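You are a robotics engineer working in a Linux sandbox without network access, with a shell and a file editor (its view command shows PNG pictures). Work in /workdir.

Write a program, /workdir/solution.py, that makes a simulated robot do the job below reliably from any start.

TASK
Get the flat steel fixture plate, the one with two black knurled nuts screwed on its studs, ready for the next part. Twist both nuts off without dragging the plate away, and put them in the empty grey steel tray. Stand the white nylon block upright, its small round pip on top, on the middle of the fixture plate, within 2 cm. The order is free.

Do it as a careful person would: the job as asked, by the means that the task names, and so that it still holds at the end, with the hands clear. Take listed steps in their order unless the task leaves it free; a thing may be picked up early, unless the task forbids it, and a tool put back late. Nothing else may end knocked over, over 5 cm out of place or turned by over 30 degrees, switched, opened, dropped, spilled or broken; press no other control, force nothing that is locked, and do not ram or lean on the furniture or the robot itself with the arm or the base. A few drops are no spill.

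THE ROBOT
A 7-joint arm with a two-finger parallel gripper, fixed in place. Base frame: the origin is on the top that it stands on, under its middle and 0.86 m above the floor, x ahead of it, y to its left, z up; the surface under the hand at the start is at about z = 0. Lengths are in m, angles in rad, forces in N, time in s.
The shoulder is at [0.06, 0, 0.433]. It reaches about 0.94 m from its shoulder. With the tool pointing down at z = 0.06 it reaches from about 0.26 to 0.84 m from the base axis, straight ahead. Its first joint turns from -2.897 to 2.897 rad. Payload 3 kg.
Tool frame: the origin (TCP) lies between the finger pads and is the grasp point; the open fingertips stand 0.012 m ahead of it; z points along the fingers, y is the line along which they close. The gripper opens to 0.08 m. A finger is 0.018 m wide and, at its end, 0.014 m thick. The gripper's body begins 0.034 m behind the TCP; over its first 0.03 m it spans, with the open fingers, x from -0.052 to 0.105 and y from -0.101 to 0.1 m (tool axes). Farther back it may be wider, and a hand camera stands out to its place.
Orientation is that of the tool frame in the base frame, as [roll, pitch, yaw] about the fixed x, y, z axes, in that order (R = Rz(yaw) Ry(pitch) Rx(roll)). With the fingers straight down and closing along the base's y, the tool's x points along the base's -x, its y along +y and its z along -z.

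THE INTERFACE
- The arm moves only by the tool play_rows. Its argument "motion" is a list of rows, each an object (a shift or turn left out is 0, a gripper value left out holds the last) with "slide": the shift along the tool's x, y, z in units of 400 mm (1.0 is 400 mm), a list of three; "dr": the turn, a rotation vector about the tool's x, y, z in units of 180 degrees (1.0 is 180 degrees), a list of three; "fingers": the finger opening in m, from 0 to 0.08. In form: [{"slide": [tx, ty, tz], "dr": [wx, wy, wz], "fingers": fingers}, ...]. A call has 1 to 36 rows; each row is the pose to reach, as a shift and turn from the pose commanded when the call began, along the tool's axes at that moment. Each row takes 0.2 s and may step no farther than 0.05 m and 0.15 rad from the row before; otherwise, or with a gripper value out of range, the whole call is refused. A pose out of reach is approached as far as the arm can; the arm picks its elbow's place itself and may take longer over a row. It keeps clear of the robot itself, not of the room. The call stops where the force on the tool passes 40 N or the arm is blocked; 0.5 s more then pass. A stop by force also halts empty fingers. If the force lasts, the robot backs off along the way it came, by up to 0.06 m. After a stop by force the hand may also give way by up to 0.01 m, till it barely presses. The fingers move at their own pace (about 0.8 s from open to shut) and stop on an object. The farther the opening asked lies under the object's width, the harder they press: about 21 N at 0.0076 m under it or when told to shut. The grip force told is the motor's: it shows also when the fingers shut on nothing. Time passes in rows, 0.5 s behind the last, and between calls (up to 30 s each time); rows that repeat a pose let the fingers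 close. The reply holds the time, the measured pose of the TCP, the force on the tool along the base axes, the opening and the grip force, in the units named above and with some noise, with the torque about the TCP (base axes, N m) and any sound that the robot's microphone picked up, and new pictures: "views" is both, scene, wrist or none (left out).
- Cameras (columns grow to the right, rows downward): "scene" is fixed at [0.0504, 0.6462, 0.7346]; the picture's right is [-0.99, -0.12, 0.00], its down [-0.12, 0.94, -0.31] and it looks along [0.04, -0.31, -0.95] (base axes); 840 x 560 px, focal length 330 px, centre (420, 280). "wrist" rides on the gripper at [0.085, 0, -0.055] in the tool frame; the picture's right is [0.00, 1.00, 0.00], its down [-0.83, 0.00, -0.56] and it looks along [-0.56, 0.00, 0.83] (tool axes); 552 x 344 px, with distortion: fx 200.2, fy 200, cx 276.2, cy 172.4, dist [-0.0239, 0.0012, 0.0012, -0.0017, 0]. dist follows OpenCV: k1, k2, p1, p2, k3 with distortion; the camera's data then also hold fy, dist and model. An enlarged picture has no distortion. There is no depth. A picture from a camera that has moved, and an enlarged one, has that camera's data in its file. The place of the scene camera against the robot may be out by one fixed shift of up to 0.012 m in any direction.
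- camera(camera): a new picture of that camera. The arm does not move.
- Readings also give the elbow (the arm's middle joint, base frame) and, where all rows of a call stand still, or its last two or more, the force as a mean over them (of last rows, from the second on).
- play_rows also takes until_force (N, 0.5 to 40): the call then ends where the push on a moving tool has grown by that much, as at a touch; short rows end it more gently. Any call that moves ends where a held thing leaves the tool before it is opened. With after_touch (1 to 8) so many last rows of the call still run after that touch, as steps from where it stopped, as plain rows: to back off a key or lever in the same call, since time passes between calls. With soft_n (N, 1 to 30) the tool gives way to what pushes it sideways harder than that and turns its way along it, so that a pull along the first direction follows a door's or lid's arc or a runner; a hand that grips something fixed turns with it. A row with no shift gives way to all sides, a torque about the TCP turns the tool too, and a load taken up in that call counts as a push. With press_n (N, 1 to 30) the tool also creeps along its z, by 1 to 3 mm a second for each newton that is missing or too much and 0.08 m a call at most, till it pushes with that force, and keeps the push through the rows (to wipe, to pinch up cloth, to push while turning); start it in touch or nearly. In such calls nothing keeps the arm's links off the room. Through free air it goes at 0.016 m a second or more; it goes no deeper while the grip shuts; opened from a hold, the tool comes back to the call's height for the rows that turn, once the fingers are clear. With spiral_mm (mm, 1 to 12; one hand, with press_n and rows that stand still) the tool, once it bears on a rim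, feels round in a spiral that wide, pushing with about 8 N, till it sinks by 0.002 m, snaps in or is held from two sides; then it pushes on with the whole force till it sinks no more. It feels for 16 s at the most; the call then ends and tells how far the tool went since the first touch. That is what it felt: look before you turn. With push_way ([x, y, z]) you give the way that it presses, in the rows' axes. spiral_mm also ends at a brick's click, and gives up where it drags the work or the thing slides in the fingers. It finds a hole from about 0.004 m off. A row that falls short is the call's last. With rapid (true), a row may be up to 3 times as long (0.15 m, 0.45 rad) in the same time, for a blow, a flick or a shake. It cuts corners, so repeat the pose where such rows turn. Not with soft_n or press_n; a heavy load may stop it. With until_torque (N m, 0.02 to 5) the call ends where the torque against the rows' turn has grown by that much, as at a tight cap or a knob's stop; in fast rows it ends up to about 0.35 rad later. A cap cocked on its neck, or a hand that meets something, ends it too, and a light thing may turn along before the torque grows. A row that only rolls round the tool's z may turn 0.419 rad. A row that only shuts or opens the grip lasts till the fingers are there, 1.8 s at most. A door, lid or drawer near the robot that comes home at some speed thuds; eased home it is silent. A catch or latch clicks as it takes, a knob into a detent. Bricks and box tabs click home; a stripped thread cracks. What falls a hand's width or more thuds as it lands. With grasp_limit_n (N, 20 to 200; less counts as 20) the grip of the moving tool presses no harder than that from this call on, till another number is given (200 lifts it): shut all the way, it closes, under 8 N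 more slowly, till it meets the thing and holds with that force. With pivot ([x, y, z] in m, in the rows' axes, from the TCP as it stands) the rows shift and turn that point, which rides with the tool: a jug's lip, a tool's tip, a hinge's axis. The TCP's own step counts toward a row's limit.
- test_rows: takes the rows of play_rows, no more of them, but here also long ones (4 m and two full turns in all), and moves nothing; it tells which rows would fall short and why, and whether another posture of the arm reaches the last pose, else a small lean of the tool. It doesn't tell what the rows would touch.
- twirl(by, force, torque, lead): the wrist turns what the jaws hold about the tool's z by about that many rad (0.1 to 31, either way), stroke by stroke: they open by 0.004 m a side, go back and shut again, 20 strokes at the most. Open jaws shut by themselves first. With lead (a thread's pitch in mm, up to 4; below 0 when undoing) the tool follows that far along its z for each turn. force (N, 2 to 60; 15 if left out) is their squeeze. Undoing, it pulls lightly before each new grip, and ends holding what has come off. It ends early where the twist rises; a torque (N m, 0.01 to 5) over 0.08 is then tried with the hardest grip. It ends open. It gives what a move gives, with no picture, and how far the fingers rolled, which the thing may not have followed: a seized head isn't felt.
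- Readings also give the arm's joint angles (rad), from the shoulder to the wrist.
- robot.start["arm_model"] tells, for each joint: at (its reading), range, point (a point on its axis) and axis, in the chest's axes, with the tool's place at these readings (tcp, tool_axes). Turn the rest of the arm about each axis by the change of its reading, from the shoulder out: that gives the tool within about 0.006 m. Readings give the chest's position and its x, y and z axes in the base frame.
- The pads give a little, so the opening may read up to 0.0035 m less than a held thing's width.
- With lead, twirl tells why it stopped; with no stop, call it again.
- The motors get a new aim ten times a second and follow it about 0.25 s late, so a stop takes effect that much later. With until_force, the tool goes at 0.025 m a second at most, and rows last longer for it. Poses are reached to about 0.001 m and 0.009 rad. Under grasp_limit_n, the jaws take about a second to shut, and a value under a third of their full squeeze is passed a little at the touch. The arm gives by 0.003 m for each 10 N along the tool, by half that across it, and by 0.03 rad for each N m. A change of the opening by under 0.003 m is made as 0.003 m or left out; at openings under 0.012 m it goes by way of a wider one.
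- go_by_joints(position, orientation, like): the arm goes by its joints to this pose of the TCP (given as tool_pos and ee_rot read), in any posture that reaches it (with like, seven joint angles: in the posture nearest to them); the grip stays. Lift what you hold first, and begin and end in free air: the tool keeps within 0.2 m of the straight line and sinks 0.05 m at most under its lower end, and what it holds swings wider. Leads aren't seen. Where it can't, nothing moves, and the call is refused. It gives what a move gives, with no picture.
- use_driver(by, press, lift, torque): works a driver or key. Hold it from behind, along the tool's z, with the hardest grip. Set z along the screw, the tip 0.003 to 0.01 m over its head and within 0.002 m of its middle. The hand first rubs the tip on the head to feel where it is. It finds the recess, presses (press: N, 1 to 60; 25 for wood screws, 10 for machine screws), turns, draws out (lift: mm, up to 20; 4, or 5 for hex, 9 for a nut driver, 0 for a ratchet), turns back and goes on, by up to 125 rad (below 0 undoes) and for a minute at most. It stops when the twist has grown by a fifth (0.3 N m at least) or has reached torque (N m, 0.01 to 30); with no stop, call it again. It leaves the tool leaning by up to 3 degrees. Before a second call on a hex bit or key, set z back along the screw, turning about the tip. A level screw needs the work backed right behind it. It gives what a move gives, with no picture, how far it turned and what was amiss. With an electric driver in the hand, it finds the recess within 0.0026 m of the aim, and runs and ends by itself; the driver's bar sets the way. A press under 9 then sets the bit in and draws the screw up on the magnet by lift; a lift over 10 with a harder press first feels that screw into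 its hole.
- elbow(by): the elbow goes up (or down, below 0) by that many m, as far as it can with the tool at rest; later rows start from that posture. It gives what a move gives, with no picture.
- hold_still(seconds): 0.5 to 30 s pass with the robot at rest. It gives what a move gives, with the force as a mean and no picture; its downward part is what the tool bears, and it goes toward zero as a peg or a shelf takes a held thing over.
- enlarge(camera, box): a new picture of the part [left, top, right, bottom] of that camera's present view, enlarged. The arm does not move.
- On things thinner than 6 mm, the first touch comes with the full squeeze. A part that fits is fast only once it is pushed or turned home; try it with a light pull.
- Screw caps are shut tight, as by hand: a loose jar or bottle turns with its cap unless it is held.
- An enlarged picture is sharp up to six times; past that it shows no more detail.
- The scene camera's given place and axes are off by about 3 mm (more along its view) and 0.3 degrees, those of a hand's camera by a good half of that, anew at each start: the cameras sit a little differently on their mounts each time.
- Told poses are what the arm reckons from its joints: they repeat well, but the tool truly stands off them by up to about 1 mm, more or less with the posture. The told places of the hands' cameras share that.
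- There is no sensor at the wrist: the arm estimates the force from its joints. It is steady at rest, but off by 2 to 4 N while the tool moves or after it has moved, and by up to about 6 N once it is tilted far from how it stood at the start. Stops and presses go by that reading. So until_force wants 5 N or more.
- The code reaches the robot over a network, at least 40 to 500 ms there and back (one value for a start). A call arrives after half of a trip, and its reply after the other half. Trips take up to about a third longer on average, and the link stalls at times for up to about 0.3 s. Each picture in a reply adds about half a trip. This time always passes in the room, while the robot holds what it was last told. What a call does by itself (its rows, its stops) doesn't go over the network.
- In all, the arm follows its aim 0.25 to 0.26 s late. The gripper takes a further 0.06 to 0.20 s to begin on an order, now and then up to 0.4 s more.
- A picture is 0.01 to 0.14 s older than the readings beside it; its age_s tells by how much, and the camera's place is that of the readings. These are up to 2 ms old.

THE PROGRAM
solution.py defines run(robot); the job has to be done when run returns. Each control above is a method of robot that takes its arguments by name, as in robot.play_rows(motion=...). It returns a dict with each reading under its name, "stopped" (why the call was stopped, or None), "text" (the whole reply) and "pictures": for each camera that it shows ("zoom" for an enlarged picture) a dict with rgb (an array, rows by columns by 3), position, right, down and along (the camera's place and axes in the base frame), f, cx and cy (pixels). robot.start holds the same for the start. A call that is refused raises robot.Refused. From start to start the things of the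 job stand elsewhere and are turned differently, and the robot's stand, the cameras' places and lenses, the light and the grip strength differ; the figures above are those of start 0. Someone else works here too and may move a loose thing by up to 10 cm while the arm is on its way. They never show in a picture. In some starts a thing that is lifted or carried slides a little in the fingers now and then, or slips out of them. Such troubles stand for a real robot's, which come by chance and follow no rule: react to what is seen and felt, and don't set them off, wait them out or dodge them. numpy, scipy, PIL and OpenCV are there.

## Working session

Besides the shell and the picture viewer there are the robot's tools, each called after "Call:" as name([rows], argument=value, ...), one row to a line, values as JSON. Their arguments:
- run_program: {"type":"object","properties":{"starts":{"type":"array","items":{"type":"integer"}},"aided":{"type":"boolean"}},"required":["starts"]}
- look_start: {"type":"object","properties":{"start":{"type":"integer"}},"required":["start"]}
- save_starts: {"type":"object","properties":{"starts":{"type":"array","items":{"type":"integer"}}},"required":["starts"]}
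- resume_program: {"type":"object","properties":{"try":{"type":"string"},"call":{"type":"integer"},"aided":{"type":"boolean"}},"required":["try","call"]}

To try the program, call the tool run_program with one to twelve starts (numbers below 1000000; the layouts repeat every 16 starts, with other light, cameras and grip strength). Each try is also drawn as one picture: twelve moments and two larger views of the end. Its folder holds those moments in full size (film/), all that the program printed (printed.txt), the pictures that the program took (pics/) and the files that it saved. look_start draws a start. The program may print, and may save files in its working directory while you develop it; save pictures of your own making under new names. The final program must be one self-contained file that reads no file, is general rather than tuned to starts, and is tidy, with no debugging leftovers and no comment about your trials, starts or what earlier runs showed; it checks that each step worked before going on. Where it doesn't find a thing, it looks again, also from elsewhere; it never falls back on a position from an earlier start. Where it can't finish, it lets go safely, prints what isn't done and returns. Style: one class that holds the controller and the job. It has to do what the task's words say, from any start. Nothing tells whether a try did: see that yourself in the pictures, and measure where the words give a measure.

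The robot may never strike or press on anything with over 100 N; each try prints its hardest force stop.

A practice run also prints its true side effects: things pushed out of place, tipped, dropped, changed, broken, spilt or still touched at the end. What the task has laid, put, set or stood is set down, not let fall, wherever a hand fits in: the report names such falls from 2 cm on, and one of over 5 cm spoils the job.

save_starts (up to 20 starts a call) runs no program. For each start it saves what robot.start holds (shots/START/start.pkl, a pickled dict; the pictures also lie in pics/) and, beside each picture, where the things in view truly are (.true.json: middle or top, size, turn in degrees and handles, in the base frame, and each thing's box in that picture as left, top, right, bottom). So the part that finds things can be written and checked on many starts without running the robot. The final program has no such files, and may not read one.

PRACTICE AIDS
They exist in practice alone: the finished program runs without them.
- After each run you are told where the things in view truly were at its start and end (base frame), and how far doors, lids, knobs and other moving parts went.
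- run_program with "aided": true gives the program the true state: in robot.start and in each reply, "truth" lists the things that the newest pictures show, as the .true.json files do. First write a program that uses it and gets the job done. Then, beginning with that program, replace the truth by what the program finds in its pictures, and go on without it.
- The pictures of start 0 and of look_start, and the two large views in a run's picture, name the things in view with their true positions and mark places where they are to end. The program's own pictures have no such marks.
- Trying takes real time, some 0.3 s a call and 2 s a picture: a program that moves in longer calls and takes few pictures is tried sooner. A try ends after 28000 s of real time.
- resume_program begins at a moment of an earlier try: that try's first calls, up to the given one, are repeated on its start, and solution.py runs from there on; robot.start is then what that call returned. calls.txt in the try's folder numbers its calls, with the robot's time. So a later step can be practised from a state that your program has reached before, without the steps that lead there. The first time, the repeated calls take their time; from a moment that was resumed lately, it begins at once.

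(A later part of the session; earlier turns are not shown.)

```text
truly, at the start (base frame, m): fixture plate middle [0.474, 0.474, 0.023], turned 45.0 degrees; arbor tray top [0.651, 0.65, 0.004], turned 45.0 degrees; nylon blank middle [0.427, 0.6, 0.022], turned 45.0 degrees; press lever middle [0.04, 0.529, 0.326], turned to 0.0 degrees (shut 0.0, open 150.0); press ram middle [0.057, 0.438, 0.243], slid to 0.0 (shut 0.0, open 0.06); rear bush middle [0.163, 0.544, 0.027], slid to 0.0 (shut 0.0, open 0.016); steel link middle [0.174, 0.556, 0.011], turned 45.0 degrees; front bush middle [0.226, 0.481, 0.027], slid to 0.0 (shut 0.0, open 0.016); steel link middle [0.238, 0.492, 0.011], turned 45.0 degrees; end mill middle [0.05, 0.785, 0.055], turned 45.0 degrees; measuring jug middle [-0.074, 0.76, 0.073], turned -45.0 degrees; collet middle [0.191, 0.707, 0.024], turned 45.0 degrees; collet middle [0.164, 0.751, 0.024], turned 85.0 degrees; end mill middle [0.081, 0.817, 0.057], turned 45.0 degrees; dull burr middle [-0.007, 0.303, 0.006], slid to 0.0 (shut 0.0, open 0.003); end mill middle [0.113, 0.848, 0.059], turned 45.0 degrees
truly, at the end (base frame, m): fixture plate middle [0.474, 0.474, 0.023], turned 45.0 degrees; arbor tray top [0.651, 0.65, 0.004], turned 45.0 degrees; nylon blank middle [0.427, 0.6, 0.022], turned 45.0 degrees; press lever middle [0.04, 0.529, 0.326], turned to 0.0 degrees (shut 0.0, open 150.0); press ram middle [0.057, 0.438, 0.243], slid to 0.0 (shut 0.0, open 0.06); rear bush middle [0.163, 0.544, 0.027], slid to 0.0 (shut 0.0, open 0.016); steel link middle [0.174, 0.556, 0.011], turned 45.0 degrees; front bush middle [0.226, 0.481, 0.027], slid to 0.0 (shut 0.0, open 0.016); steel link middle [0.238, 0.492, 0.011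], turned 45.0 degrees; collet middle [0.191, 0.707, 0.024], turned 45.0 degrees; end mill middle [0.05, 0.785, 0.055], turned 45.0 degrees; collet middle [0.164, 0.751, 0.024], turned 85.0 degrees; measuring jug middle [-0.074, 0.76, 0.073], turned -45.0 degrees; end mill middle [0.081, 0.817, 0.057], turned 45.0 degrees; collet tray middle [0.205, 0.757, 0.01], turned 45.0 degrees; end mill middle [0.113, 0.848, 0.059], turned 45.0 degrees
truly, parts that move: press lever turns from 0 (shut) to 150 (open) degrees: 0 at the start, 0 to 0 on the way, 0 at the end; press ram slides from 0 (shut) to 60 (open) mm: 0 at the start, 0 to 0 on the way, 0 at the end; rear bush slides from 0 (shut) to 16 (open) mm: 0 at the start, 0 to 0 on the way, 0 at the end; front bush slides from 0 (shut) to 16 (open) mm: 0 at the start, 0 to 0 on the way, 0 at the end; dull burr slides from 0 (shut) to 3 (open) mm: 0 at the start, 0 to 0 on the way, 0 at the end
start t 0.0 p [0.0542, 0.5356, 0.3311] rot [3.141, 0.0, -3.141] F [0.0, 0.0, 0.0] T [0.0, 0.0, 0.0] w 0.0799 ff 0.0 q [1.607, 0.091, -0.026, 2.232, 0.003, 0.817, 1.58] stopped None
escape t 2.5 p [0.089, 0.5353, 0.3304] rot [3.14, 0.002, -3.14] F [0.5, -1.0, 2.1] T [0.05, 0.1, -0.11] w 0.0799 ff 0.2 q [1.562, 0.093, -0.045, 2.232, 0.002, 0.815, 1.515] stopped stopped in row 2: the force on the tool changed by as much as was asked; the commanded pose now lies on the row's line, as far along as the tool got
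clock: 2.5
tool_pos: [0.089, 0.5353, 0.3304]
ee_rot: [3.14, 0.002, -3.14]
wrist_force: [0.5, -1.0, 2.1]
torque: [0.05, 0.1, -0.11]
grip_width: 0.0799
finger_force: 0.2
joint angles: [1.562, 0.093, -0.045, 2.232, 0.002, 0.815, 1.515]
elbow: [0.0649, 0.111, 0.7399]
joints allow a turn about the tool's z of: [0.524, -5.061]
chest position: [0.0002, 0.0, 0.433]
chest axes: [[1.0, 0.0, 0.0], [0.0, 1.0, 0.0], [0.0, 0.0, 1.0]]
stopped in row 2: the force on the tool changed by as much as was asked; the commanded pose now lies on the row's line, as far along as the tool got

start 12: the program ran to its end; ended at 34 s after 25 calls; force stops 0; side effects: none; picture: runs/005_start12/film.png
truly, at the start (base frame, m): fixture plate middle [0.474, 0.474, 0.023], turned 45.0 degrees; arbor tray top [0.651, 0.651, 0.004], turned 45.0 degrees; nylon blank middle [0.426, 0.6, 0.022], turned 45.0 degrees; press ram middle [0.057, 0.438, 0.243], slid to 0.0 (shut 0.0, open 0.06); press lever middle [0.04, 0.529, 0.326], turned to 0.0 degrees (shut 0.0, open 150.0); front bush middle [0.226, 0.481, 0.027], slid to 0.0 (shut 0.0, open 0.016); rear bush middle [0.163, 0.544, 0.027], slid to 0.0 (shut 0.0, open 0.016); steel link middle [0.238, 0.492, 0.011], turned 45.0 degrees; bright burr middle [0.035, 0.261, 0.006], slid to -0.0 (shut 0.0, open 0.003); dull burr middle [-0.007, 0.303, 0.006], slid to 0.0 (shut 0.0, open 0.003); steel link middle [0.174, 0.556, 0.011], turned 45.0 degrees; steel flat middle [-0.021, 0.205, 0.006], turned 45.0 degrees; steel flat middle [-0.064, 0.247, 0.006], turned 45.0 degrees; knurled nut middle [0.445, 0.445, 0.038], turned 45.0 degrees; collet middle [0.191, 0.707, 0.024], turned 45.0 degrees; collet middle [0.164, 0.751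, 0.024], turned 85.0 degrees
truly, at the end (base frame, m): fixture plate middle [0.474, 0.474, 0.023], turned 45.0 degrees; arbor tray top [0.651, 0.651, 0.004], turned 45.0 degrees; nylon blank middle [0.426, 0.6, 0.022], turned 45.0 degrees; nylon pip middle [0.426, 0.6, 0.044], slid to -0.0 (shut 0.0, open 0.005); knurled nut middle [0.445, 0.445, 0.038], turned 45.0 degrees; knurled nut middle [0.502, 0.502, 0.038], turned 45.0 degrees; front bush middle [0.226, 0.481, 0.027], slid to 0.0 (shut 0.0, open 0.016); steel link middle [0.238, 0.492, 0.011], turned 45.0 degrees; rear bush middle [0.163, 0.544, 0.027], slid to 0.0 (shut 0.0, open 0.016); steel link middle [0.174, 0.556, 0.011], turned 45.0 degrees; collet nut middle [0.389, 0.785, 0.083], turned 45.0 degrees; collet middle [0.389, 0.785, 0.072], turned 65.0 degrees; press ram middle [0.057, 0.438, 0.243], slid to 0.0 (shut 0.0, open 0.06); collet chuck middle [0.389, 0.785, 0.042], turned 45.0 degrees; press lever middle [0.04, 0.529, 0.326], turned to 0.0 degrees (shut 0.0, open 150.0); collet middle [0.191, 0.707, 0.024], turned 45.0 degrees
truly, parts that move: press ram slides from 0 (shut) to 60 (open) mm: 0 at the start, 0 to 0 on the way, 0 at the end; press lever turns from 0 (shut) to 150 (open) degrees: 0 at the start, 0 to 0 on the way, 0 at the end; front bush slides from 0 (shut) to 16 (open) mm: 0 at the start, 0 to 0 on the way, 0 at the end; rear bush slides from 0 (shut) to 16 (open) mm: 0 at the start, 0 to 0 on the way, 0 at the end; bright burr slides from 0 (shut) to 3 (open) mm: -0 at the start, -0 to -0 on the way, -0 at the end; dull burr slides from 0 (shut) to 3 (open) mm: 0 at the start, 0 to 0 on the way, 0 at the end; nylon pip slides from 0 (shut) to 5 (open) mm: -0 at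 the start, -0 to -0 on the way, -0 at the end; middle bench drawer slides from 0 (shut) to 360 (open) mm: 0 at the start, 0 to 0 on the way, 0 at the end
 0.027 m and 0.0 rad; no clear posture reaches the last pose from here)', 'would fall short': 'row 1 (row 1: the arm is stretched; short by 0.027 m and 0.0 rad; no clear posture reaches the last pose from here)', 'truth': [{'name': 'fixture plate', 'centre': [0.474, 0.474, 0.023], 'size': [0.14, 0.09, 0.045], 'yaw': 45.0, 'tilt': 0, 'foot_top_z': [0.0, 0.045]}, {'name': 'arbor tray', 'top': [0.651, 0.651, 0.004], 'size': [0.194, 0.124], 'yaw': 45.0}, {'name': 'nylon blank', 'centre': [0.426, 0.6, 0.022], 'size': [0.05, 0.03, 0.044], 'yaw': 45.0, 'tilt': 0, 'foot_top_z': [0.0, 0.044]}, {'name': 'nylon pip', 'centre': [0.426, 0.6, 0.044], 'moves': 'slides', 'axis': [0.0, 0.0, -1.0], 'now': -0.0, 'shut_open': [0.0, 0.005]}, {'name': 'knurled nut', 'centre': [0.445, 0.445, 0.038], 'size': [0.028, 0.028, 0.02], 'yaw': 45.0, 'tilt': 0, 'foot_top_z': [0.028, 0.048]}, {'name': 'knurled nut', 'centre': [0.502, 0.502, 0.038], 'size': [0.028, 0.028, 0.02], 'yaw': 45.0, 'tilt': 0, 'foot_top_z': [0.028, 0.048]}, {'name': 'front bush', 'centre': [0.226, 0.481, 0.027], 'moves': 'slides', 'axis': [0.0, 0.0, -1.0], 'now': 0.0, 'shut_open': [0.0, 0.016]}, {'name': 'steel link', 'centre': [0.238, 0.492, 0.011], 'size': [0.088, 0.056, 0.022], 'yaw': 45.0, 'tilt': 0, 'foot_top_z': [0.0, 0.022]}, {'name': 'rear bush', 'centre': [0.163, 0.544, 0.027], 'moves': 'slides', 'axis': [0.0, 0.0, -1.0], 'now': 0.0, 'shut_open': [0.0, 0.016]}, {'name': 'steel link', 'centre': [0.174, 0.556, 0.011], 'size': [0.088, 0.056, 0.022], 'yaw': 45.0, 'tilt': 0, 'foot_top_z': [0.0, 0.022]}, {'name': 'collet nut', 'centre': [0.389, 0.785, 0.083], 'size': [0.062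, 0.062, 0.033], 'yaw': 45.0, 'tilt': 0, 'foot_top_z': [0.066, 0.099]}, {'name': 'collet', 'centre': [0.389, 0.785, 0.072], 'size': [0.033, 0.033, 0.04], 'yaw': 65.0, 'tilt': 0, 'foot_top_z': [0.052, 0.092]}, {'name': 'press ram', 'centre': [0.057, 0.438, 0.243], 'moves': 'slides', 'axis': [0.0, 0.0, -1.0], 'now': 0.0, 'shut_open': [0.0, 0.06]}, {'name': 'collet chuck', 'centre': [0.389, 0.785, 0.042], 'size': [0.053, 0.054, 0.076], 'yaw': 45.0, 'tilt': 0, 'foot_top_z': [0.004, 0.08]}, {'name': 'press lever', 'centre': [0.04, 0.529, 0.326], 'handles': [[-0.008, 0.576, 0.475]], 'moves': 'turns', 'axis': [0.71, 0.71, 0.0], 'pivot': [0.074, 0.495, 0.22], 'now': 0.0, 'shut_open': [0.0, 150.0]}, {'name': 'collet', 'centre': [0.191, 0.707, 0.024], 'size': [0.033, 0.033, 0.04], 'yaw': 45.0, 'tilt': 0, 'foot_top_z': [0.004, 0.044]}], 'pictures': {}}

start 1: the program ran to its end; ended at 27 s after 25 calls; force stops 0; side effects: none; picture: runs/005_start1/film.png
truly, at the start (base frame, m): fixture plate middle [0.438, 0.438, 0.023], turned 45.0 degrees; arbor tray top [0.615, 0.615, 0.004], turned 45.0 degrees; nylon blank middle [0.263, 0.58, 0.022], turned 45.0 degrees; press lever middle [0.005, 0.493, 0.326], turned to 0.0 degrees (shut 0.0, open 150.0); measuring jug middle [-0.109, 0.725, 0.073], turned -45.0 degrees; press ram middle [0.021, 0.403, 0.243], slid to 0.0 (shut 0.0, open 0.06); end mill middle [0.014, 0.75, 0.055], turned 45.0 degrees; end mill middle [0.046, 0.781, 0.057], turned 45.0 degrees; end mill middle [0.078, 0.813, 0.059], turned 45.0 degrees; oil can middle [-0.255, 0.608, 0.093], turned 45.0 degrees; collet middle [0.129, 0.716, 0.024], turned 85.0 degrees; end mill middle [0.11, 0.845, 0.061], turned 45.0 degrees; collet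 middle [0.156, 0.672, 0.024], turned 45.0 degrees; end mill stand middle [0.094, 0.829, 0.02], turned 45.0 degrees; rear bush middle [0.127, 0.509, 0.027], slid to 0.0 (shut 0.0, open 0.016); end mill middle [0.142, 0.877, 0.063], turned 45.0 degrees
truly, at the end (base frame, m): fixture plate middle [0.438, 0.438, 0.023], turned 45.0 degrees; arbor tray top [0.615, 0.615, 0.004], turned 45.0 degrees; nylon blank middle [0.263, 0.58, 0.022], turned 45.0 degrees; nylon pip middle [0.263, 0.58, 0.044], slid to -0.0 (shut 0.0, open 0.005); front bush middle [0.191, 0.445, 0.027], slid to 0.0 (shut 0.0, open 0.016); press lever middle [0.005, 0.493, 0.326], turned to 0.0 degrees (shut 0.0, open 150.0); steel link middle [0.202, 0.457, 0.011], turned 45.0 degrees; rear bush middle [0.127, 0.509, 0.027], slid to 0.0 (shut 0.0, open 0.016); steel link middle [0.139, 0.52, 0.011], turned 45.0 degrees; knurled nut middle [0.41, 0.41, 0.038], turned 45.0 degrees; collet middle [0.156, 0.672, 0.024], turned 45.0 degrees; knurled nut middle [0.467, 0.467, 0.038], turned 45.0 degrees; collet nut middle [0.354, 0.749, 0.083], turned 45.0 degrees; collet middle [0.129, 0.716, 0.024], turned 85.0 degrees; collet middle [0.354, 0.749, 0.072], turned 65.0 degrees; collet tray middle [0.17, 0.721, 0.01], turned 45.0 degrees
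truly, parts that move: press lever turns from 0 (shut) to 150 (open) degrees: 0 at the start, 0 to 0 on the way, 0 at the end; press ram slides from 0 (shut) to 60 (open) mm: 0 at the start, 0 to 0 on the way, 0 at the end; rear bush slides from 0 (shut) to 16 (open) mm: 0 at the start, 0 to 0 on the way, 0 at the end; nylon pip slides from 0 (shut) to 5 (open) mm: -0 at the start, -0 to -0 on the way, -0 at the end; front bush slides from 0 (shut) to 16 (open) mm: 0 at the start, 0 to 0 on the way, 0 at the end; aluminium pip slides from 0 (shut) to 5 (open) mm: -0 at the start, -0 to -0 on the way, -0 at the end
et', 'centre': [0.354, 0.749, 0.072], 'size': [0.033, 0.033, 0.04], 'yaw': 65.0, 'tilt': 0, 'foot_top_z': [0.052, 0.092]}], 'pictures': {}}
{'stopped': None, 'text': 'every row is in reach', 'every row is in reach': '', 'truth': [{'name': 'fixture plate', 'centre': [0.438, 0.438, 0.023], 'size': [0.14, 0.09, 0.045], 'yaw': 45.0, 'tilt': 0, 'foot_top_z': [0.0, 0.045]}, {'name': 'arbor tray', 'top': [0.615, 0.615, 0.004], 'size': [0.194, 0.124], 'yaw': 45.0}, {'name': 'nylon blank', 'centre': [0.263, 0.58, 0.022], 'size': [0.05, 0.03, 0.044], 'yaw': 45.0, 'tilt': 0, 'foot_top_z': [0.0, 0.044]}, {'name': 'press ram', 'centre': [0.021, 0.403, 0.243], 'moves': 'slides', 'axis': [0.0, 0.0, -1.0], 'now': 0.0, 'shut_open': [0.0, 0.06]}, {'name': 'nylon pip', 'centre': [0.263, 0.58, 0.044], 'moves': 'slides', 'axis': [0.0, 0.0, -1.0], 'now': -0.0, 'shut_open': [0.0, 0.005]}, {'name': 'front bush', 'centre': [0.191, 0.445, 0.027], 'moves': 'slides', 'axis': [0.0, 0.0, -1.0], 'now': 0.0, 'shut_open': [0.0, 0.016]}, {'name': 'press lever', 'centre': [0.005, 0.493, 0.326], 'handles': [[-0.043, 0.541, 0.475]], 'moves': 'turns', 'axis': [0.71, 0.71, 0.0], 'pivot': [0.038, 0.46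, 0.22], 'now': 0.0, 'shut_open': [0.0, 150.0]}, {'name': 'steel link', 'centre': [0.202, 0.457, 0.011], 'size': [0.088, 0.056, 0.022], 'yaw': 45.0, 'tilt': 0, 'foot_top_z': [0.0, 0.022]}, {'name': 'rear bush', 'centre': [0.127, 0.509, 0.027], 'moves': 'slides', 'axis': [0.0, 0.0, -1.0], 'now': 0.0, 'shut_open': [0.0, 0.016]}, {'name': 'steel link', 'centre': [0.139, 0.52, 0.011], 'size': [0.088, 0.056, 0.022], 'yaw': 45.0, 'tilt': 0, 'foot_top_z': [0.0, 0.022]}, {'name': 'knurled nut', 'centre': [0.41, 0.41, 0.038], 'size': [0.028, 0.028, 0.02], 'yaw': 45.0, 'tilt': 0, 'foot_top_z': [0.028, 0.048]}, {'name': 'collet', 'centre': [0.156, 0.672, 0.024], 'size': [0.033, 0.033, 0.04], 'yaw': 45.0, 'tilt': 0, 'foot_top_z': [0.004, 0.044]}, {'name': 'knurled nut', 'centre': [0.467, 0.467, 0.038], 'size': [0.028, 0.028, 0.02], 'yaw': 45.0, 'tilt': 0, 'foot_top_z': [0.028, 0.048]}, {'name': 'collet nut', 'centre': [0.354, 0.749, 0.083], 'size': [0.062, 0.062, 0.033], 'yaw': 45.0, 'tilt': 0, 'foot_top_z': [0.066, 0.099]}, {'name': 'collet', 'centre': [0.129, 0.716, 0.024], 'size': [0.033, 0.033, 0.04], 'yaw': 85.0, 'tilt': 0, 'foot_top_z': [0.004, 0.044]}, {'name': 'collet', 'centre': [0.354, 0.749, 0.072], 'size': [0.033, 0.033, 0.04], 'yaw': 65.0, 'tilt': 0, 'foot_top_z': [0.052, 0.092]}], 'pictures': {}}

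start 23: the program ran to its end; ended at 24 s after 25 calls; force stops 0; side effects: none; picture: runs/005_start23/film.png
truly, at the start (base frame, m): fixture plate middle [0.438, 0.438, 0.023], turned 45.0 degrees; arbor tray top [0.615, 0.615, 0.004], turned 45.0 degrees; nylon blank middle [0.49, 0.718, 0.022], turned 45.0 degrees; press lever middle [0.005, 0.493, 0.326], turned to 0.0 degrees (shut 0.0, open 150.0); press ram middle [0.021, 0.403, 0.243], slid to 0.0 (shut 0.0, open 0.06); rear bush middle [0.127, 0.509, 0.027], slid to 0.0 (shut 0.0, open 0.016); steel link middle [0.139, 0.52, 0.011], turned 45.0 degrees; end mill middle [0.014, 0.75, 0.055], turned 45.0 degrees; collet middle [0.156, 0.672, 0.024], turned 45.0 degrees; measuring jug middle [-0.11, 0.725, 0.073], turned -45.0 degrees; collet middle [0.129, 0.716, 0.024], turned 85.0 degrees; end mill middle [0.046, 0.781, 0.057], turned 45.0 degrees; front bush middle [0.191, 0.445, 0.027], slid to 0.0 (shut 0.0, open 0.016); steel link middle [0.202, 0.457, 0.011], turned 45.0 degrees; end mill middle [0.078, 0.813, 0.059], turned 45.0 degrees; collet tray middle [0.17, 0.721, 0.01], turned 45.0 degrees
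truly, at the end (base frame, m): fixture plate middle [0.438, 0.438, 0.023], turned 45.0 degrees; arbor tray top [0.615, 0.615, 0.004], turned 45.0 degrees; nylon blank middle [0.49, 0.718, 0.022], turned 45.0 degrees; knurled nut middle [0.467, 0.467, 0.038], turned 45.0 degrees; collet nut middle [0.354, 0.75, 0.083], turned 45.0 degrees; knurled nut middle [0.41, 0.41, 0.038], turned 45.0 degrees; collet middle [0.354, 0.75, 0.072], turned 65.0 degrees; nylon pip middle [0.49, 0.718, 0.044], slid to -0.0 (shut 0.0, open 0.005); collet chuck middle [0.354, 0.75, 0.042], turned 45.0 degrees; front bush middle [0.191, 0.445, 0.027], slid to 0.0 (shut 0.0, open 0.016); steel link middle [0.202, 0.457, 0.011], turned 45.0 degrees; arbor tray middle [0.615, 0.615, 0.02], turned 45.0 degrees; collet middle [0.156, 0.672, 0.024], turned 45.0 degrees; rear bush middle [0.127, 0.509, 0.027], slid to 0.0 (shut 0.0, open 0.016); steel link middle [0.139, 0.52, 0.011], turned 45.0 degrees; aluminium pip middle [0.576, 0.781, 0.044], slid to -0.0 (shut 0.0, open 0.005)
truly, parts that move: press lever turns from 0 (shut) to 150 (open) degrees: 0 at the start, 0 to 0 on the way, 0 at the end; press ram slides from 0 (shut) to 60 (open) mm: 0 at the start, 0 to 0 on the way, 0 at the end; rear bush slides from 0 (shut) to 16 (open) mm: 0 at the start, 0 to 0 on the way, 0 at the end; front bush slides from 0 (shut) to 16 (open) mm: 0 at the start, 0 to 0 on the way, 0 at the end; nylon pip slides from 0 (shut) to 5 (open) mm: -0 at the start, -0 to -0 on the way, -0 at the end; aluminium pip slides from 0 (shut) to 5 (open) mm: -0 at the start, -0 to -0 on the way, -0 at the end; brass pip slides from 0 (shut) to 5 (open) mm: 0 at the start, 0 to 0 on the way, 0 at the end
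, 'text': 'would fall short: row 1 (row 1: the arm is stretched; short by 0.083 m and 0.0 rad; no clear posture reaches the last pose from here)', 'would fall short': 'row 1 (row 1: the arm is stretched; short by 0.083 m and 0.0 rad; no clear posture reaches the last pose from here)', 'truth': [{'name': 'fixture plate', 'centre': [0.438, 0.438, 0.023], 'size': [0.14, 0.09, 0.045], 'yaw': 45.0, 'tilt': 0, 'foot_top_z': [0.0, 0.045]}, {'name': 'arbor tray', 'top': [0.615, 0.615, 0.004], 'size': [0.194, 0.124], 'yaw': 45.0}, {'name': 'nylon blank', 'centre': [0.49, 0.718, 0.022], 'size': [0.05, 0.03, 0.044], 'yaw': 45.0, 'tilt': 0, 'foot_top_z': [0.0, 0.044]}, {'name': 'knurled nut', 'centre': [0.467, 0.467, 0.038], 'size': [0.028, 0.028, 0.02], 'yaw': 45.0, 'tilt': 0, 'foot_top_z': [0.028, 0.048]}, {'name': 'collet nut', 'centre': [0.354, 0.75, 0.083], 'size': [0.062, 0.062, 0.033], 'yaw': 45.0, 'tilt': 0, 'foot_top_z': [0.066, 0.099]}, {'name': 'knurled nut', 'centre': [0.41, 0.41, 0.038], 'size': [0.028, 0.028, 0.02], 'yaw': 45.0, 'tilt': 0, 'foot_top_z': [0.028, 0.048]}, {'name': 'collet', 'centre': [0.354, 0.75, 0.072], 'size': [0.033, 0.033, 0.04], 'yaw': 65.0, 'tilt': 0, 'foot_top_z': [0.052, 0.092]}, {'name': 'nylon pip', 'centre': [0.49, 0.718, 0.044], 'moves': 'slides', 'axis': [0.0, 0.0, -1.0], 'now': -0.0, 'shut_open': [0.0, 0.005]}, {'name': 'collet chuck', 'centre': [0.354, 0.75, 0.042], 'size': [0.053, 0.054, 0.076], 'yaw': 45.0, 'tilt': 0, 'foot_top_z': [0.004, 0.08]}, {'name': 'front bush', 'centre': [0.191, 0.445, 0.027], 'moves': 'slides', 'axis': [0.0, 0.0, -1.0], 'now': 0.0, 'shut_open': [0.0, 0.016]}, {'name': 'steel link', 'centre': [0.202, 0.457, 0.011], 'size': [0.088, 0.056, 0.022], 'yaw': 45.0, 'tilt': 0, 'foot_top_z': [0.0, 0.022]}, {'name': 'arbor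 tray', 'centre': [0.615, 0.615, 0.02], 'size': [0.2, 0.13, 0.04], 'yaw': 45.0, 'tilt': 0, 'foot_top_z': [0.0, 0.04]}, {'name': 'collet', 'centre': [0.156, 0.672, 0.024], 'size': [0.033, 0.033, 0.04], 'yaw': 45.0, 'tilt': 0, 'foot_top_z': [0.004, 0.044]}, {'name': 'rear bush', 'centre': [0.127, 0.509, 0.027], 'moves': 'slides', 'axis': [0.0, 0.0, -1.0], 'now': 0.0, 'shut_open': [0.0, 0.016]}, {'name': 'steel link', 'centre': [0.139, 0.52, 0.011], 'size': [0.088, 0.056, 0.022], 'yaw': 45.0, 'tilt': 0, 'foot_top_z': [0.0, 0.022]}, {'name': 'aluminium pip', 'centre': [0.576, 0.781, 0.044], 'moves': 'slides', 'axis': [0.0, 0.0, -1.0], 'now': -0.0, 'shut_open': [0.0, 0.005]}], 'pictures': {}}

start 5: the program ran to its end; ended at 24 s after 23 calls; force stops 0; side effects: none; picture: runs/005_start5/film.png
truly, at the start (base frame, m): fixture plate middle [0.438, 0.438, 0.023], turned 45.0 degrees; arbor tray top [0.615, 0.615, 0.004], turned 45.0 degrees; nylon blank middle [0.441, 0.722, 0.022], turned 45.0 degrees; knurled nut middle [0.41, 0.41, 0.038], turned 45.0 degrees; knurled nut middle [0.467, 0.467, 0.038], turned 45.0 degrees; front bush middle [0.191, 0.445, 0.027], slid to 0.0 (shut 0.0, open 0.016); steel link middle [0.202, 0.457, 0.011], turned 45.0 degrees
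truly, at the end (base frame, m): fixture plate middle [0.438, 0.438, 0.023], turned 45.0 degrees; arbor tray top [0.615, 0.615, 0.004], turned 45.0 degrees; nylon blank middle [0.441, 0.722, 0.022], turned 45.0 degrees; collet nut middle [0.354, 0.749, 0.083], turned 45.0 degrees; collet middle [0.354, 0.749, 0.072], turned 65.0 degrees; knurled nut middle [0.467, 0.467, 0.038], turned 45.0 degrees; nylon pip middle [0.441, 0.722, 0.044], slid to -0.0 (shut 0.0, open 0.005); collet chuck middle [0.354, 0.749, 0.042], turned 45.0 degrees; knurled nut middle [0.41, 0.41, 0.038], turned 45.0 degrees; front bush middle [0.191, 0.445, 0.027], slid to 0.0 (shut 0.0, open 0.016); steel link middle [0.202, 0.457, 0.011], turned 45.0 degrees; collet middle [0.156, 0.672, 0.024], turned 45.0 degrees; rear bush middle [0.127, 0.509, 0.027], slid to 0.0 (shut 0.0, open 0.016); steel link middle [0.139, 0.52, 0.011], turned 45.0 degrees; collet tray middle [0.17, 0.721, 0.01], turned 45.0 degrees; collet middle [0.182, 0.769, 0.024], turned 105.0 degrees
truly, parts that move: front bush slides from 0 (shut) to 16 (open) mm: 0 at the start, 0 to 0 on the way, 0 at the end; rear bush slides from 0 (shut) to 16 (open) mm: 0 at the start, 0 to 0 on the way, 0 at the end; nylon pip slides from 0 (shut) to 5 (open) mm: -0 at the start, -0 to -0 on the way, -0 at the end; aluminium pip slides from 0 (shut) to 5 (open) mm: -0 at the start, -0 to -0 on the way, -0 at the end; brass pip slides from 0 (shut) to 5 (open) mm: 0 at the start, 0 to 0 on the way, 0 at the end
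e, 'text': 'would fall short: row 1 (row 1: the arm is stretched; short by 0.082 m and 0.0 rad; no clear posture reaches the last pose from here)', 'would fall short': 'row 1 (row 1: the arm is stretched; short by 0.082 m and 0.0 rad; no clear posture reaches the last pose from here)', 'truth': [{'name': 'fixture plate', 'centre': [0.438, 0.438, 0.023], 'size': [0.14, 0.09, 0.045], 'yaw': 45.0, 'tilt': 0, 'foot_top_z': [0.0, 0.045]}, {'name': 'arbor tray', 'top': [0.615, 0.615, 0.004], 'size': [0.194, 0.124], 'yaw': 45.0}, {'name': 'nylon blank', 'centre': [0.441, 0.722, 0.022], 'size': [0.05, 0.03, 0.044], 'yaw': 45.0, 'tilt': 0, 'foot_top_z': [0.0, 0.044]}, {'name': 'collet nut', 'centre': [0.354, 0.749, 0.083], 'size': [0.062, 0.062, 0.033], 'yaw': 45.0, 'tilt': 0, 'foot_top_z': [0.066, 0.099]}, {'name': 'collet', 'centre': [0.354, 0.749, 0.072], 'size': [0.033, 0.033, 0.04], 'yaw': 65.0, 'tilt': 0, 'foot_top_z': [0.052, 0.092]}, {'name': 'knurled nut', 'centre': [0.467, 0.467, 0.038], 'size': [0.028, 0.028, 0.02], 'yaw': 45.0, 'tilt': 0, 'foot_top_z': [0.028, 0.048]}, {'name': 'nylon pip', 'centre': [0.441, 0.722, 0.044], 'moves': 'slides', 'axis': [0.0, 0.0, -1.0], 'now': -0.0, 'shut_open': [0.0, 0.005]}, {'name': 'collet chuck', 'centre': [0.354, 0.749, 0.042], 'size': [0.053, 0.054, 0.076], 'yaw': 45.0, 'tilt': 0, 'foot_top_z': [0.004, 0.08]}, {'name': 'knurled nut', 'centre': [0.41, 0.41, 0.038], 'size': [0.028, 0.028, 0.02], 'yaw': 45.0, 'tilt': 0, 'foot_top_z': [0.028, 0.048]}, {'name': 'front bush', 'centre': [0.191, 0.445, 0.027], 'moves': 'slides', 'axis': [0.0, 0.0, -1.0], 'now': 0.0, 'shut_open': [0.0, 0.016]}, {'name': 'steel link', 'centre': [0.202, 0.457, 0.011], 'size': [0.088, 0.056, 0.022], 'yaw': 45.0, 'tilt': 0, 'foot_top_z': [0.0, 0.022]}, {'name':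 'collet', 'centre': [0.156, 0.672, 0.024], 'size': [0.033, 0.033, 0.04], 'yaw': 45.0, 'tilt': 0, 'foot_top_z': [0.004, 0.044]}, {'name': 'rear bush', 'centre': [0.127, 0.509, 0.027], 'moves': 'slides', 'axis': [0.0, 0.0, -1.0], 'now': 0.0, 'shut_open': [0.0, 0.016]}, {'name': 'steel link', 'centre': [0.139, 0.52, 0.011], 'size': [0.088, 0.056, 0.022], 'yaw': 45.0, 'tilt': 0, 'foot_top_z': [0.0, 0.022]}, {'name': 'collet tray', 'centre': [0.17, 0.721, 0.01], 'size': [0.16, 0.11, 0.02], 'yaw': 45.0, 'tilt': 0, 'foot_top_z': [0.0, 0.02]}, {'name': 'collet', 'centre': [0.182, 0.769, 0.024], 'size': [0.033, 0.033, 0.04], 'yaw': 105.0, 'tilt': 0, 'foot_top_z': [0.004, 0.044]}], 'pictures': {}}

start 16: the program ran to its end; ended at 24 s after 23 calls; force stops 0; side effects: none; picture: runs/005_start16/film.png
truly, at the start (base frame, m): fixture plate middle [0.403, 0.403, 0.023], turned 45.0 degrees; arbor tray top [0.58, 0.58, 0.004], turned 45.0 degrees; nylon blank middle [0.387, 0.699, 0.022], turned 45.0 degrees; knurled nut middle [0.375, 0.375, 0.038], turned 45.0 degrees; knurled nut middle [0.431, 0.431, 0.038], turned 45.0 degrees; steel link middle [0.167, 0.421, 0.011], turned 45.0 degrees
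truly, at the end (base frame, m): fixture plate middle [0.403, 0.403, 0.023], turned 45.0 degrees; arbor tray top [0.58, 0.58, 0.004], turned 45.0 degrees; nylon blank middle [0.387, 0.699, 0.022], turned 45.0 degrees; collet nut middle [0.318, 0.714, 0.083], turned 45.0 degrees; collet middle [0.318, 0.714, 0.072], turned 65.0 degrees; nylon pip middle [0.387, 0.699, 0.044], slid to -0.0 (shut 0.0, open 0.005); collet chuck middle [0.318, 0.714, 0.042], turned 45.0 degrees; knurled nut middle [0.431, 0.431, 0.038], turned 45.0 degrees; knurled nut middle [0.375, 0.375, 0.038], turned 45.0 degrees; collet middle [0.12, 0.636, 0.024], turned 45.0 degrees; collet middle [0.147, 0.733, 0.024], turned 105.0 degrees; collet tray middle [0.134, 0.686, 0.01], turned 45.0 degrees; aluminium pip middle [0.541, 0.746, 0.044], slid to -0.0 (shut 0.0, open 0.005); parallel bar middle [0.216, 0.781, 0.004], turned 135.0 degrees; collet middle [0.093, 0.68, 0.024], turned 85.0 degrees; parallel bar middle [0.244, 0.81, 0.004], turned 137.0 degrees
truly, parts that move: front bush slides from 0 (shut) to 16 (open) mm: 0 at the start, 0 to 0 on the way, 0 at the end; nylon pip slides from 0 (shut) to 5 (open) mm: -0 at the start, -0 to -0 on the way, -0 at the end; aluminium pip slides from 0 (shut) to 5 (open) mm: -0 at the start, -0 to -0 on the way, -0 at the end; brass pip slides from 0 (shut) to 5 (open) mm: 0 at the start, 0 to 0 on the way, 0 at the end; gauge plunger slides from 0 (shut) to 10 (open) mm: -0 at the start, -0 to -0 on the way, -0 at the end; dial gauge slides from -20 (shut) to 50 (open) mm: -0 at the start, -0 to -0 on the way, -0 at the end
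 'text': 'would fall short: row 1 (row 1: the arm is stretched; short by 0.083 m and 0.0 rad; no clear posture reaches the last pose from here)', 'would fall short': 'row 1 (row 1: the arm is stretched; short by 0.083 m and 0.0 rad; no clear posture reaches the last pose from here)', 'truth': [{'name': 'fixture plate', 'centre': [0.403, 0.403, 0.023], 'size': [0.14, 0.09, 0.045], 'yaw': 45.0, 'tilt': 0, 'foot_top_z': [0.0, 0.045]}, {'name': 'arbor tray', 'top': [0.58, 0.58, 0.004], 'size': [0.194, 0.124], 'yaw': 45.0}, {'name': 'nylon blank', 'centre': [0.387, 0.699, 0.022], 'size': [0.05, 0.03, 0.044], 'yaw': 45.0, 'tilt': 0, 'foot_top_z': [0.0, 0.044]}, {'name': 'collet nut', 'centre': [0.318, 0.714, 0.083], 'size': [0.062, 0.062, 0.033], 'yaw': 45.0, 'tilt': 0, 'foot_top_z': [0.066, 0.099]}, {'name': 'collet', 'centre': [0.318, 0.714, 0.072], 'size': [0.033, 0.033, 0.04], 'yaw': 65.0, 'tilt': 0, 'foot_top_z': [0.052, 0.092]}, {'name': 'nylon pip', 'centre': [0.387, 0.699, 0.044], 'moves': 'slides', 'axis': [0.0, 0.0, -1.0], 'now': -0.0, 'shut_open': [0.0, 0.005]}, {'name': 'collet chuck', 'centre': [0.318, 0.714, 0.042], 'size': [0.053, 0.054, 0.076], 'yaw': 45.0, 'tilt': 0, 'foot_top_z': [0.004, 0.08]}, {'name': 'knurled nut', 'centre': [0.431, 0.431, 0.038], 'size': [0.028, 0.028, 0.02], 'yaw': 45.0, 'tilt': 0, 'foot_top_z': [0.028, 0.048]}, {'name': 'knurled nut', 'centre': [0.375, 0.375, 0.038], 'size': [0.028, 0.028, 0.02], 'yaw': 45.0, 'tilt': 0, 'foot_top_z': [0.028, 0.048]}, {'name': 'collet', 'centre': [0.12, 0.636, 0.024], 'size': [0.033, 0.033, 0.04], 'yaw': 45.0, 'tilt': 0, 'foot_top_z': [0.004, 0.044]}, {'name': 'collet', 'centre': [0.147, 0.733, 0.024], 'size': [0.033, 0.033, 0.04], 'yaw': 105.0, 'tilt': 0, 'foot_top_z': [0.004, 0.044]}, {'name': 'collet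 tray', 'centre': [0.134, 0.686, 0.01], 'size': [0.16, 0.11, 0.02], 'yaw': 45.0, 'tilt': 0, 'foot_top_z': [0.0, 0.02]}, {'name': 'aluminium pip', 'centre': [0.541, 0.746, 0.044], 'moves': 'slides', 'axis': [0.0, 0.0, -1.0], 'now': -0.0, 'shut_open': [0.0, 0.005]}, {'name': 'parallel bar', 'centre': [0.216, 0.781, 0.004], 'size': [0.12, 0.02, 0.008], 'yaw': 135.0, 'tilt': 0, 'foot_top_z': [0.0, 0.008]}, {'name': 'collet', 'centre': [0.093, 0.68, 0.024], 'size': [0.033, 0.033, 0.04], 'yaw': 85.0, 'tilt': 0, 'foot_top_z': [0.004, 0.044]}, {'name': 'parallel bar', 'centre': [0.244, 0.81, 0.004], 'size': [0.12, 0.02, 0.008], 'yaw': 137.0, 'tilt': 0, 'foot_top_z': [0.0, 0.008]}], 'pictures': {}}

start 15: the program ran to its end; ended at 14 s after 23 calls; force stops 0; side effects: none; picture: runs/005_start15/film.png
truly, at the start (base frame, m): fixture plate middle [0.42, 0.0, 0.023], turned 0.0 degrees; arbor tray top [0.67, 0.0, 0.004], turned 0.0 degrees; nylon blank middle [0.696, 0.234, 0.022], turned 0.0 degrees; collet nut middle [0.58, 0.28, 0.083], turned 0.0 degrees; collet middle [0.58, 0.28, 0.072], turned 20.0 degrees; collet chuck middle [0.58, 0.28, 0.042], turned 0.0 degrees; collet middle [0.385, 0.365, 0.024], turned 0.0 degrees; collet middle [0.472, 0.415, 0.024], turned 60.0 degrees; nylon pip middle [0.696, 0.234, 0.044], slid to -0.0 (shut 0.0, open 0.005); collet tray middle [0.43, 0.39, 0.01], turned 0.0 degrees; parallel bar middle [0.555, 0.4, 0.004], turned 90.0 degrees; collet middle [0.397, 0.415, 0.024], turned 40.0 degrees; parallel bar middle [0.595, 0.4, 0.004], turned 92.0 degrees; end mill middle [0.52, 0.52, 0.063], turned 0.0 degrees; end mill middle [0.475, 0.52, 0.061], turned 0.0 degrees; end mill middle [0.565,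 0.52, 0.067], turned 0.0 degrees
truly, at the end (base frame, m): fixture plate middle [0.42, 0.0, 0.023], turned 0.0 degrees; arbor tray top [0.67, 0.0, 0.004], turned 0.0 degrees; nylon blank middle [0.696, 0.234, 0.022], turned 0.0 degrees; collet nut middle [0.58, 0.28, 0.083], turned 0.0 degrees; collet middle [0.58, 0.28, 0.072], turned 20.0 degrees; collet chuck middle [0.58, 0.28, 0.042], turned 0.0 degrees; nylon pip middle [0.696, 0.234, 0.044], slid to -0.0 (shut 0.0, open 0.005); aluminium pip middle [0.76, 0.145, 0.044], slid to -0.0 (shut 0.0, open 0.005); aluminium blank middle [0.76, 0.145, 0.022], turned 0.0 degrees; parallel bar middle [0.595, 0.4, 0.004], turned 92.0 degrees; arbor tray middle [0.67, 0.0, 0.02], turned 0.0 degrees; parallel bar middle [0.555, 0.4, 0.004], turned 90.0 degrees; knurled nut middle [0.46, 0.0, 0.038], turned 0.0 degrees; brass pip middle [0.85, 0.14, 0.044], slid to 0.0 (shut 0.0, open 0.005); collet middle [0.472, 0.415, 0.024], turned 60.0 degrees; brass blank middle [0.85, 0.14, 0.022], turned 0.0 degrees
truly, parts that move: nylon pip slides from 0 (shut) to 5 (open) mm: -0 at the start, -0 to -0 on the way, -0 at the end; press lever turns from 0 (shut) to 150 (open) degrees: 0 at the start, 0 to 0 on the way, 0 at the end; press ram slides from 0 (shut) to 60 (open) mm: 0 at the start, 0 to 0 on the way, 0 at the end; front bush slides from 0 (shut) to 16 (open) mm: 0 at the start, 0 to 0 on the way, 0 at the end; rear bush slides from 0 (shut) to 16 (open) mm: 0 at the start, 0 to 0 on the way, 0 at the end; middle bench drawer slides from 0 (shut) to 360 (open) mm: 0 at the start, 0 to 0 on the way, 0 at the end; aluminium pip slides from 0 (shut) to 5 (open) mm: -0 at the start, -0 to -0 on the way, -0 at the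 end; gauge plunger slides from 0 (shut) to 10 (open) mm: -0 at the start, -0 to -0 on the way, -0 at the end
ize': [0.033, 0.033, 0.04], 'yaw': 60.0, 'tilt': 0, 'foot_top_z': [0.004, 0.044]}, {'name': 'brass blank', 'centre': [0.85, 0.14, 0.022], 'size': [0.05, 0.03, 0.044], 'yaw': 0.0, 'tilt': 0, 'foot_top_z': [0.0, 0.044]}], 'pictures': {}}
{'stopped': None, 'text': 'every row is in reach', 'every row is in reach': '', 'truth': [{'name': 'fixture plate', 'centre': [0.42, 0.0, 0.023], 'size': [0.14, 0.09, 0.045], 'yaw': 0.0, 'tilt': 0, 'foot_top_z': [0.0, 0.045]}, {'name': 'arbor tray', 'top': [0.67, 0.0, 0.004], 'size': [0.194, 0.124], 'yaw': 0.0}, {'name': 'nylon blank', 'centre': [0.696, 0.234, 0.022], 'size': [0.05, 0.03, 0.044], 'yaw': 0.0, 'tilt': 0, 'foot_top_z': [0.0, 0.044]}, {'name': 'collet nut', 'centre': [0.58, 0.28, 0.083], 'size': [0.062, 0.062, 0.033], 'yaw': 0.0, 'tilt': 0, 'foot_top_z': [0.066, 0.099]}, {'name': 'collet', 'centre': [0.58, 0.28, 0.072], 'size': [0.033, 0.033, 0.04], 'yaw': 20.0, 'tilt': 0, 'foot_top_z': [0.052, 0.092]}, {'name': 'collet chuck', 'centre': [0.58, 0.28, 0.042], 'size': [0.053, 0.054, 0.076], 'yaw': 0.0, 'tilt': 0, 'foot_top_z': [0.004, 0.08]}, {'name': 'nylon pip', 'centre': [0.696, 0.234, 0.044], 'moves': 'slides', 'axis': [0.0, 0.0, -1.0], 'now': -0.0, 'shut_open': [0.0, 0.005]}, {'name': 'aluminium pip', 'centre': [0.76, 0.145, 0.044], 'moves': 'slides', 'axis': [0.0, 0.0, -1.0], 'now': -0.0, 'shut_open': [0.0, 0.005]}, {'name': 'aluminium blank', 'centre': [0.76, 0.145, 0.022], 'size': [0.05, 0.03, 0.044], 'yaw': 0.0, 'tilt': 0, 'foot_top_z': [0.0, 0.044]}, {'name': 'parallel bar', 'centre': [0.595, 0.4, 0.004], 'size': [0.12, 0.02, 0.008], 'yaw': 92.0, 'tilt': 0, 'foot_top_z': [0.0, 0.008]}, {'name': 'arbor tray', 'centre':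 [0.67, 0.0, 0.02], 'size': [0.2, 0.13, 0.04], 'yaw': 0.0, 'tilt': 0, 'foot_top_z': [0.0, 0.04]}, {'name': 'parallel bar', 'centre': [0.555, 0.4, 0.004], 'size': [0.12, 0.02, 0.008], 'yaw': 90.0, 'tilt': 0, 'foot_top_z': [0.0, 0.008]}, {'name': 'knurled nut', 'centre': [0.46, 0.0, 0.038], 'size': [0.028, 0.028, 0.02], 'yaw': 0.0, 'tilt': 0, 'foot_top_z': [0.028, 0.048]}, {'name': 'brass pip', 'centre': [0.85, 0.14, 0.044], 'moves': 'slides', 'axis': [0.0, 0.0, -1.0], 'now': 0.0, 'shut_open': [0.0, 0.005]}, {'name': 'collet', 'centre': [0.472, 0.415, 0.024], 'size': [0.033, 0.033, 0.04], 'yaw': 60.0, 'tilt': 0, 'foot_top_z': [0.004, 0.044]}, {'name': 'brass blank', 'centre': [0.85, 0.14, 0.022], 'size': [0.05, 0.03, 0.044], 'yaw': 0.0, 'tilt': 0, 'foot_top_z': [0.0, 0.044]}], 'pictures': {}}

start 9: the program ran to its end; ended at 14 s after 23 calls; force stops 0; side effects: none; picture: runs/005_start9/film.png
truly, at the start (base frame, m): fixture plate middle [0.403, 0.403, 0.023], turned 45.0 degrees; arbor tray top [0.58, 0.58, 0.004], turned 45.0 degrees; nylon blank middle [0.531, 0.404, 0.022], turned 45.0 degrees; nylon pip middle [0.531, 0.404, 0.044], slid to -0.0 (shut 0.0, open 0.005); knurled nut middle [0.375, 0.375, 0.038], turned 45.0 degrees; knurled nut middle [0.431, 0.431, 0.038], turned 45.0 degrees; arbor tray middle [0.58, 0.58, 0.02], turned 45.0 degrees; front bush middle [0.156, 0.41, 0.027], slid to 0.0 (shut 0.0, open 0.016); steel link middle [0.167, 0.421, 0.011], turned 45.0 degrees
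truly, at the end (base frame, m): fixture plate middle [0.403, 0.403, 0.023], turned 45.0 degrees; arbor tray top [0.58, 0.58, 0.004], turned 45.0 degrees; nylon blank middle [0.531, 0.404, 0.022], turned 45.0 degrees; knurled nut middle [0.375, 0.375, 0.038], turned 45.0 degrees; nylon pip middle [0.531, 0.404, 0.044], slid to -0.0 (shut 0.0, open 0.005); knurled nut middle [0.431, 0.431, 0.038], turned 45.0 degrees; arbor tray middle [0.58, 0.58, 0.02], turned 45.0 degrees; front bush middle [0.156, 0.41, 0.027], slid to 0.0 (shut 0.0, open 0.016); steel link middle [0.167, 0.421, 0.011], turned 45.0 degrees; collet nut middle [0.318, 0.714, 0.083], turned 45.0 degrees; collet middle [0.318, 0.714, 0.072], turned 65.0 degrees; rear bush middle [0.092, 0.474, 0.027], slid to 0.0 (shut 0.0, open 0.016); collet chuck middle [0.318, 0.714, 0.042], turned 45.0 degrees
truly, parts that move: nylon pip slides from 0 (shut) to 5 (open) mm: -0 at the start, -0 to -0 on the way, -0 at the end; front bush slides from 0 (shut) to 16 (open) mm: 0 at the start, 0 to 0 on the way, 0 at the end; press ram slides from 0 (shut) to 60 (open) mm: 0 at the start, 0 to 0 on the way, 0 at the end; press lever turns from 0 (shut) to 150 (open) degrees: 0 at the start, 0 to 0 on the way, 0 at the end; rear bush slides from 0 (shut) to 16 (open) mm: 0 at the start, 0 to 0 on the way, 0 at the end; aluminium pip slides from 0 (shut) to 5 (open) mm: -0 at the start, -0 to -0 on the way, -0 at the end; brass pip slides from 0 (shut) to 5 (open) mm: 0 at the start, 0 to 0 on the way, 0 at the end
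45.0, 'tilt': 0, 'foot_top_z': [0.0, 0.022]}, {'name': 'collet nut', 'centre': [0.318, 0.714, 0.083], 'size': [0.062, 0.062, 0.033], 'yaw': 45.0, 'tilt': 0, 'foot_top_z': [0.066, 0.099]}, {'name': 'collet', 'centre': [0.318, 0.714, 0.072], 'size': [0.033, 0.033, 0.04], 'yaw': 65.0, 'tilt': 0, 'foot_top_z': [0.052, 0.092]}, {'name': 'rear bush', 'centre': [0.092, 0.474, 0.027], 'moves': 'slides', 'axis': [0.0, 0.0, -1.0], 'now': 0.0, 'shut_open': [0.0, 0.016]}, {'name': 'collet chuck', 'centre': [0.318, 0.714, 0.042], 'size': [0.053, 0.054, 0.076], 'yaw': 45.0, 'tilt': 0, 'foot_top_z': [0.004, 0.08]}], 'pictures': {}}
{'stopped': None, 'text': 'every row is in reach', 'every row is in reach': '', 'truth': [{'name': 'fixture plate', 'centre': [0.403, 0.403, 0.023], 'size': [0.14, 0.09, 0.045], 'yaw': 45.0, 'tilt': 0, 'foot_top_z': [0.0, 0.045]}, {'name': 'arbor tray', 'top': [0.58, 0.58, 0.004], 'size': [0.194, 0.124], 'yaw': 45.0}, {'name': 'nylon blank', 'centre': [0.531, 0.404, 0.022], 'size': [0.05, 0.03, 0.044], 'yaw': 45.0, 'tilt': 0, 'foot_top_z': [0.0, 0.044]}, {'name': 'knurled nut', 'centre': [0.375, 0.375, 0.038], 'size': [0.028, 0.028, 0.02], 'yaw': 45.0, 'tilt': 0, 'foot_top_z': [0.028, 0.048]}, {'name': 'nylon pip', 'centre': [0.531, 0.404, 0.044], 'moves': 'slides', 'axis': [0.0, 0.0, -1.0], 'now': -0.0, 'shut_open': [0.0, 0.005]}, {'name': 'knurled nut', 'centre': [0.431, 0.431, 0.038], 'size': [0.028, 0.028, 0.02], 'yaw': 45.0, 'tilt': 0, 'foot_top_z': [0.028, 0.048]}, {'name': 'arbor tray', 'centre': [0.58, 0.58, 0.02], 'size': [0.2, 0.13, 0.04], 'yaw': 45.0, 'tilt': 0, 'foot_top_z': [0.0, 0.04]}, {'name': 'front bush', 'centre': [0.156, 0.41, 0.027], 'moves': 'slides', 'axis': [0.0, 0.0, -1.0], 'now': 0.0, 'shut_open': [0.0, 0.016]}, {'name': 'steel link',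 'centre': [0.167, 0.421, 0.011], 'size': [0.088, 0.056, 0.022], 'yaw': 45.0, 'tilt': 0, 'foot_top_z': [0.0, 0.022]}, {'name': 'collet nut', 'centre': [0.318, 0.714, 0.083], 'size': [0.062, 0.062, 0.033], 'yaw': 45.0, 'tilt': 0, 'foot_top_z': [0.066, 0.099]}, {'name': 'collet', 'centre': [0.318, 0.714, 0.072], 'size': [0.033, 0.033, 0.04], 'yaw': 65.0, 'tilt': 0, 'foot_top_z': [0.052, 0.092]}, {'name': 'rear bush', 'centre': [0.092, 0.474, 0.027], 'moves': 'slides', 'axis': [0.0, 0.0, -1.0], 'now': 0.0, 'shut_open': [0.0, 0.016]}, {'name': 'collet chuck', 'centre': [0.318, 0.714, 0.042], 'size': [0.053, 0.054, 0.076], 'yaw': 45.0, 'tilt': 0, 'foot_top_z': [0.004, 0.08]}], 'pictures': {}}

start 4: the program ran to its end; ended at 23 s after 25 calls; force stops 0; side effects: none; picture: runs/005_start4/film.png
truly, at the start (base frame, m): fixture plate middle [0.474, 0.474, 0.023], turned 45.0 degrees; arbor tray top [0.651, 0.651, 0.004], turned 45.0 degrees; nylon blank middle [0.281, 0.678, 0.022], turned 45.0 degrees; press ram middle [0.057, 0.438, 0.243], slid to 0.0 (shut 0.0, open 0.06); press lever middle [0.04, 0.529, 0.326], turned to 0.0 degrees (shut 0.0, open 150.0); front bush middle [0.226, 0.481, 0.027], slid to 0.0 (shut 0.0, open 0.016); rear bush middle [0.163, 0.544, 0.027], slid to 0.0 (shut 0.0, open 0.016); steel link middle [0.238, 0.492, 0.011], turned 45.0 degrees; steel link middle [0.174, 0.556, 0.011], turned 45.0 degrees; nylon pip middle [0.281, 0.678, 0.044], slid to -0.0 (shut 0.0, open 0.005); knurled nut middle [0.445, 0.445, 0.038], turned 45.0 degrees; bright burr middle [0.035, 0.261, 0.006], slid to -0.0 (shut 0.0, open 0.003); collet middle [0.191, 0.707, 0.024], turned 45.0 degrees; dull burr middle [-0.007, 0.303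, 0.006], slid to 0.0 (shut 0.0, open 0.003); collet middle [0.164, 0.751, 0.024], turned 85.0 degrees; knurled nut middle [0.502, 0.502, 0.038], turned 45.0 degrees
truly, at the end (base frame, m): fixture plate middle [0.474, 0.474, 0.023], turned 45.0 degrees; arbor tray top [0.651, 0.651, 0.004], turned 45.0 degrees; nylon blank middle [0.281, 0.678, 0.022], turned 45.0 degrees; nylon pip middle [0.281, 0.678, 0.044], slid to -0.0 (shut 0.0, open 0.005); rear bush middle [0.163, 0.544, 0.027], slid to 0.0 (shut 0.0, open 0.016); front bush middle [0.226, 0.481, 0.027], slid to 0.0 (shut 0.0, open 0.016); steel link middle [0.174, 0.556, 0.011], turned 45.0 degrees; steel link middle [0.238, 0.492, 0.011], turned 45.0 degrees; collet middle [0.191, 0.707, 0.024], turned 45.0 degrees; collet middle [0.164, 0.751, 0.024], turned 85.0 degrees; collet nut middle [0.389, 0.785, 0.083], turned 45.0 degrees; collet middle [0.389, 0.785, 0.072], turned 65.0 degrees; collet tray middle [0.205, 0.757, 0.01], turned 45.0 degrees; collet middle [0.217, 0.804, 0.024], turned 105.0 degrees; knurled nut middle [0.445, 0.445, 0.038], turned 45.0 degrees; collet chuck middle [0.389, 0.785, 0.042], turned 45.0 degrees
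truly, parts that move: press ram slides from 0 (shut) to 60 (open) mm: 0 at the start, 0 to 0 on the way, 0 at the end; press lever turns from 0 (shut) to 150 (open) degrees: 0 at the start, 0 to 0 on the way, 0 at the end; front bush slides from 0 (shut) to 16 (open) mm: 0 at the start, 0 to 0 on the way, 0 at the end; rear bush slides from 0 (shut) to 16 (open) mm: 0 at the start, 0 to 0 on the way, 0 at the end; nylon pip slides from 0 (shut) to 5 (open) mm: -0 at the start, -0 to -0 on the way, -0 at the end; bright burr slides from 0 (shut) to 3 (open) mm: -0 at the start, -0 to -0 on the way, -0 at the end; dull burr slides from 0 (shut) to 3 (open) mm: 0 at the start, 0 to 0 on the way, 0 at the end; aluminium pip slides from 0 (shut) to 5 (open) mm: -0 at the start, -0 to -0 on the way, -0 at the end
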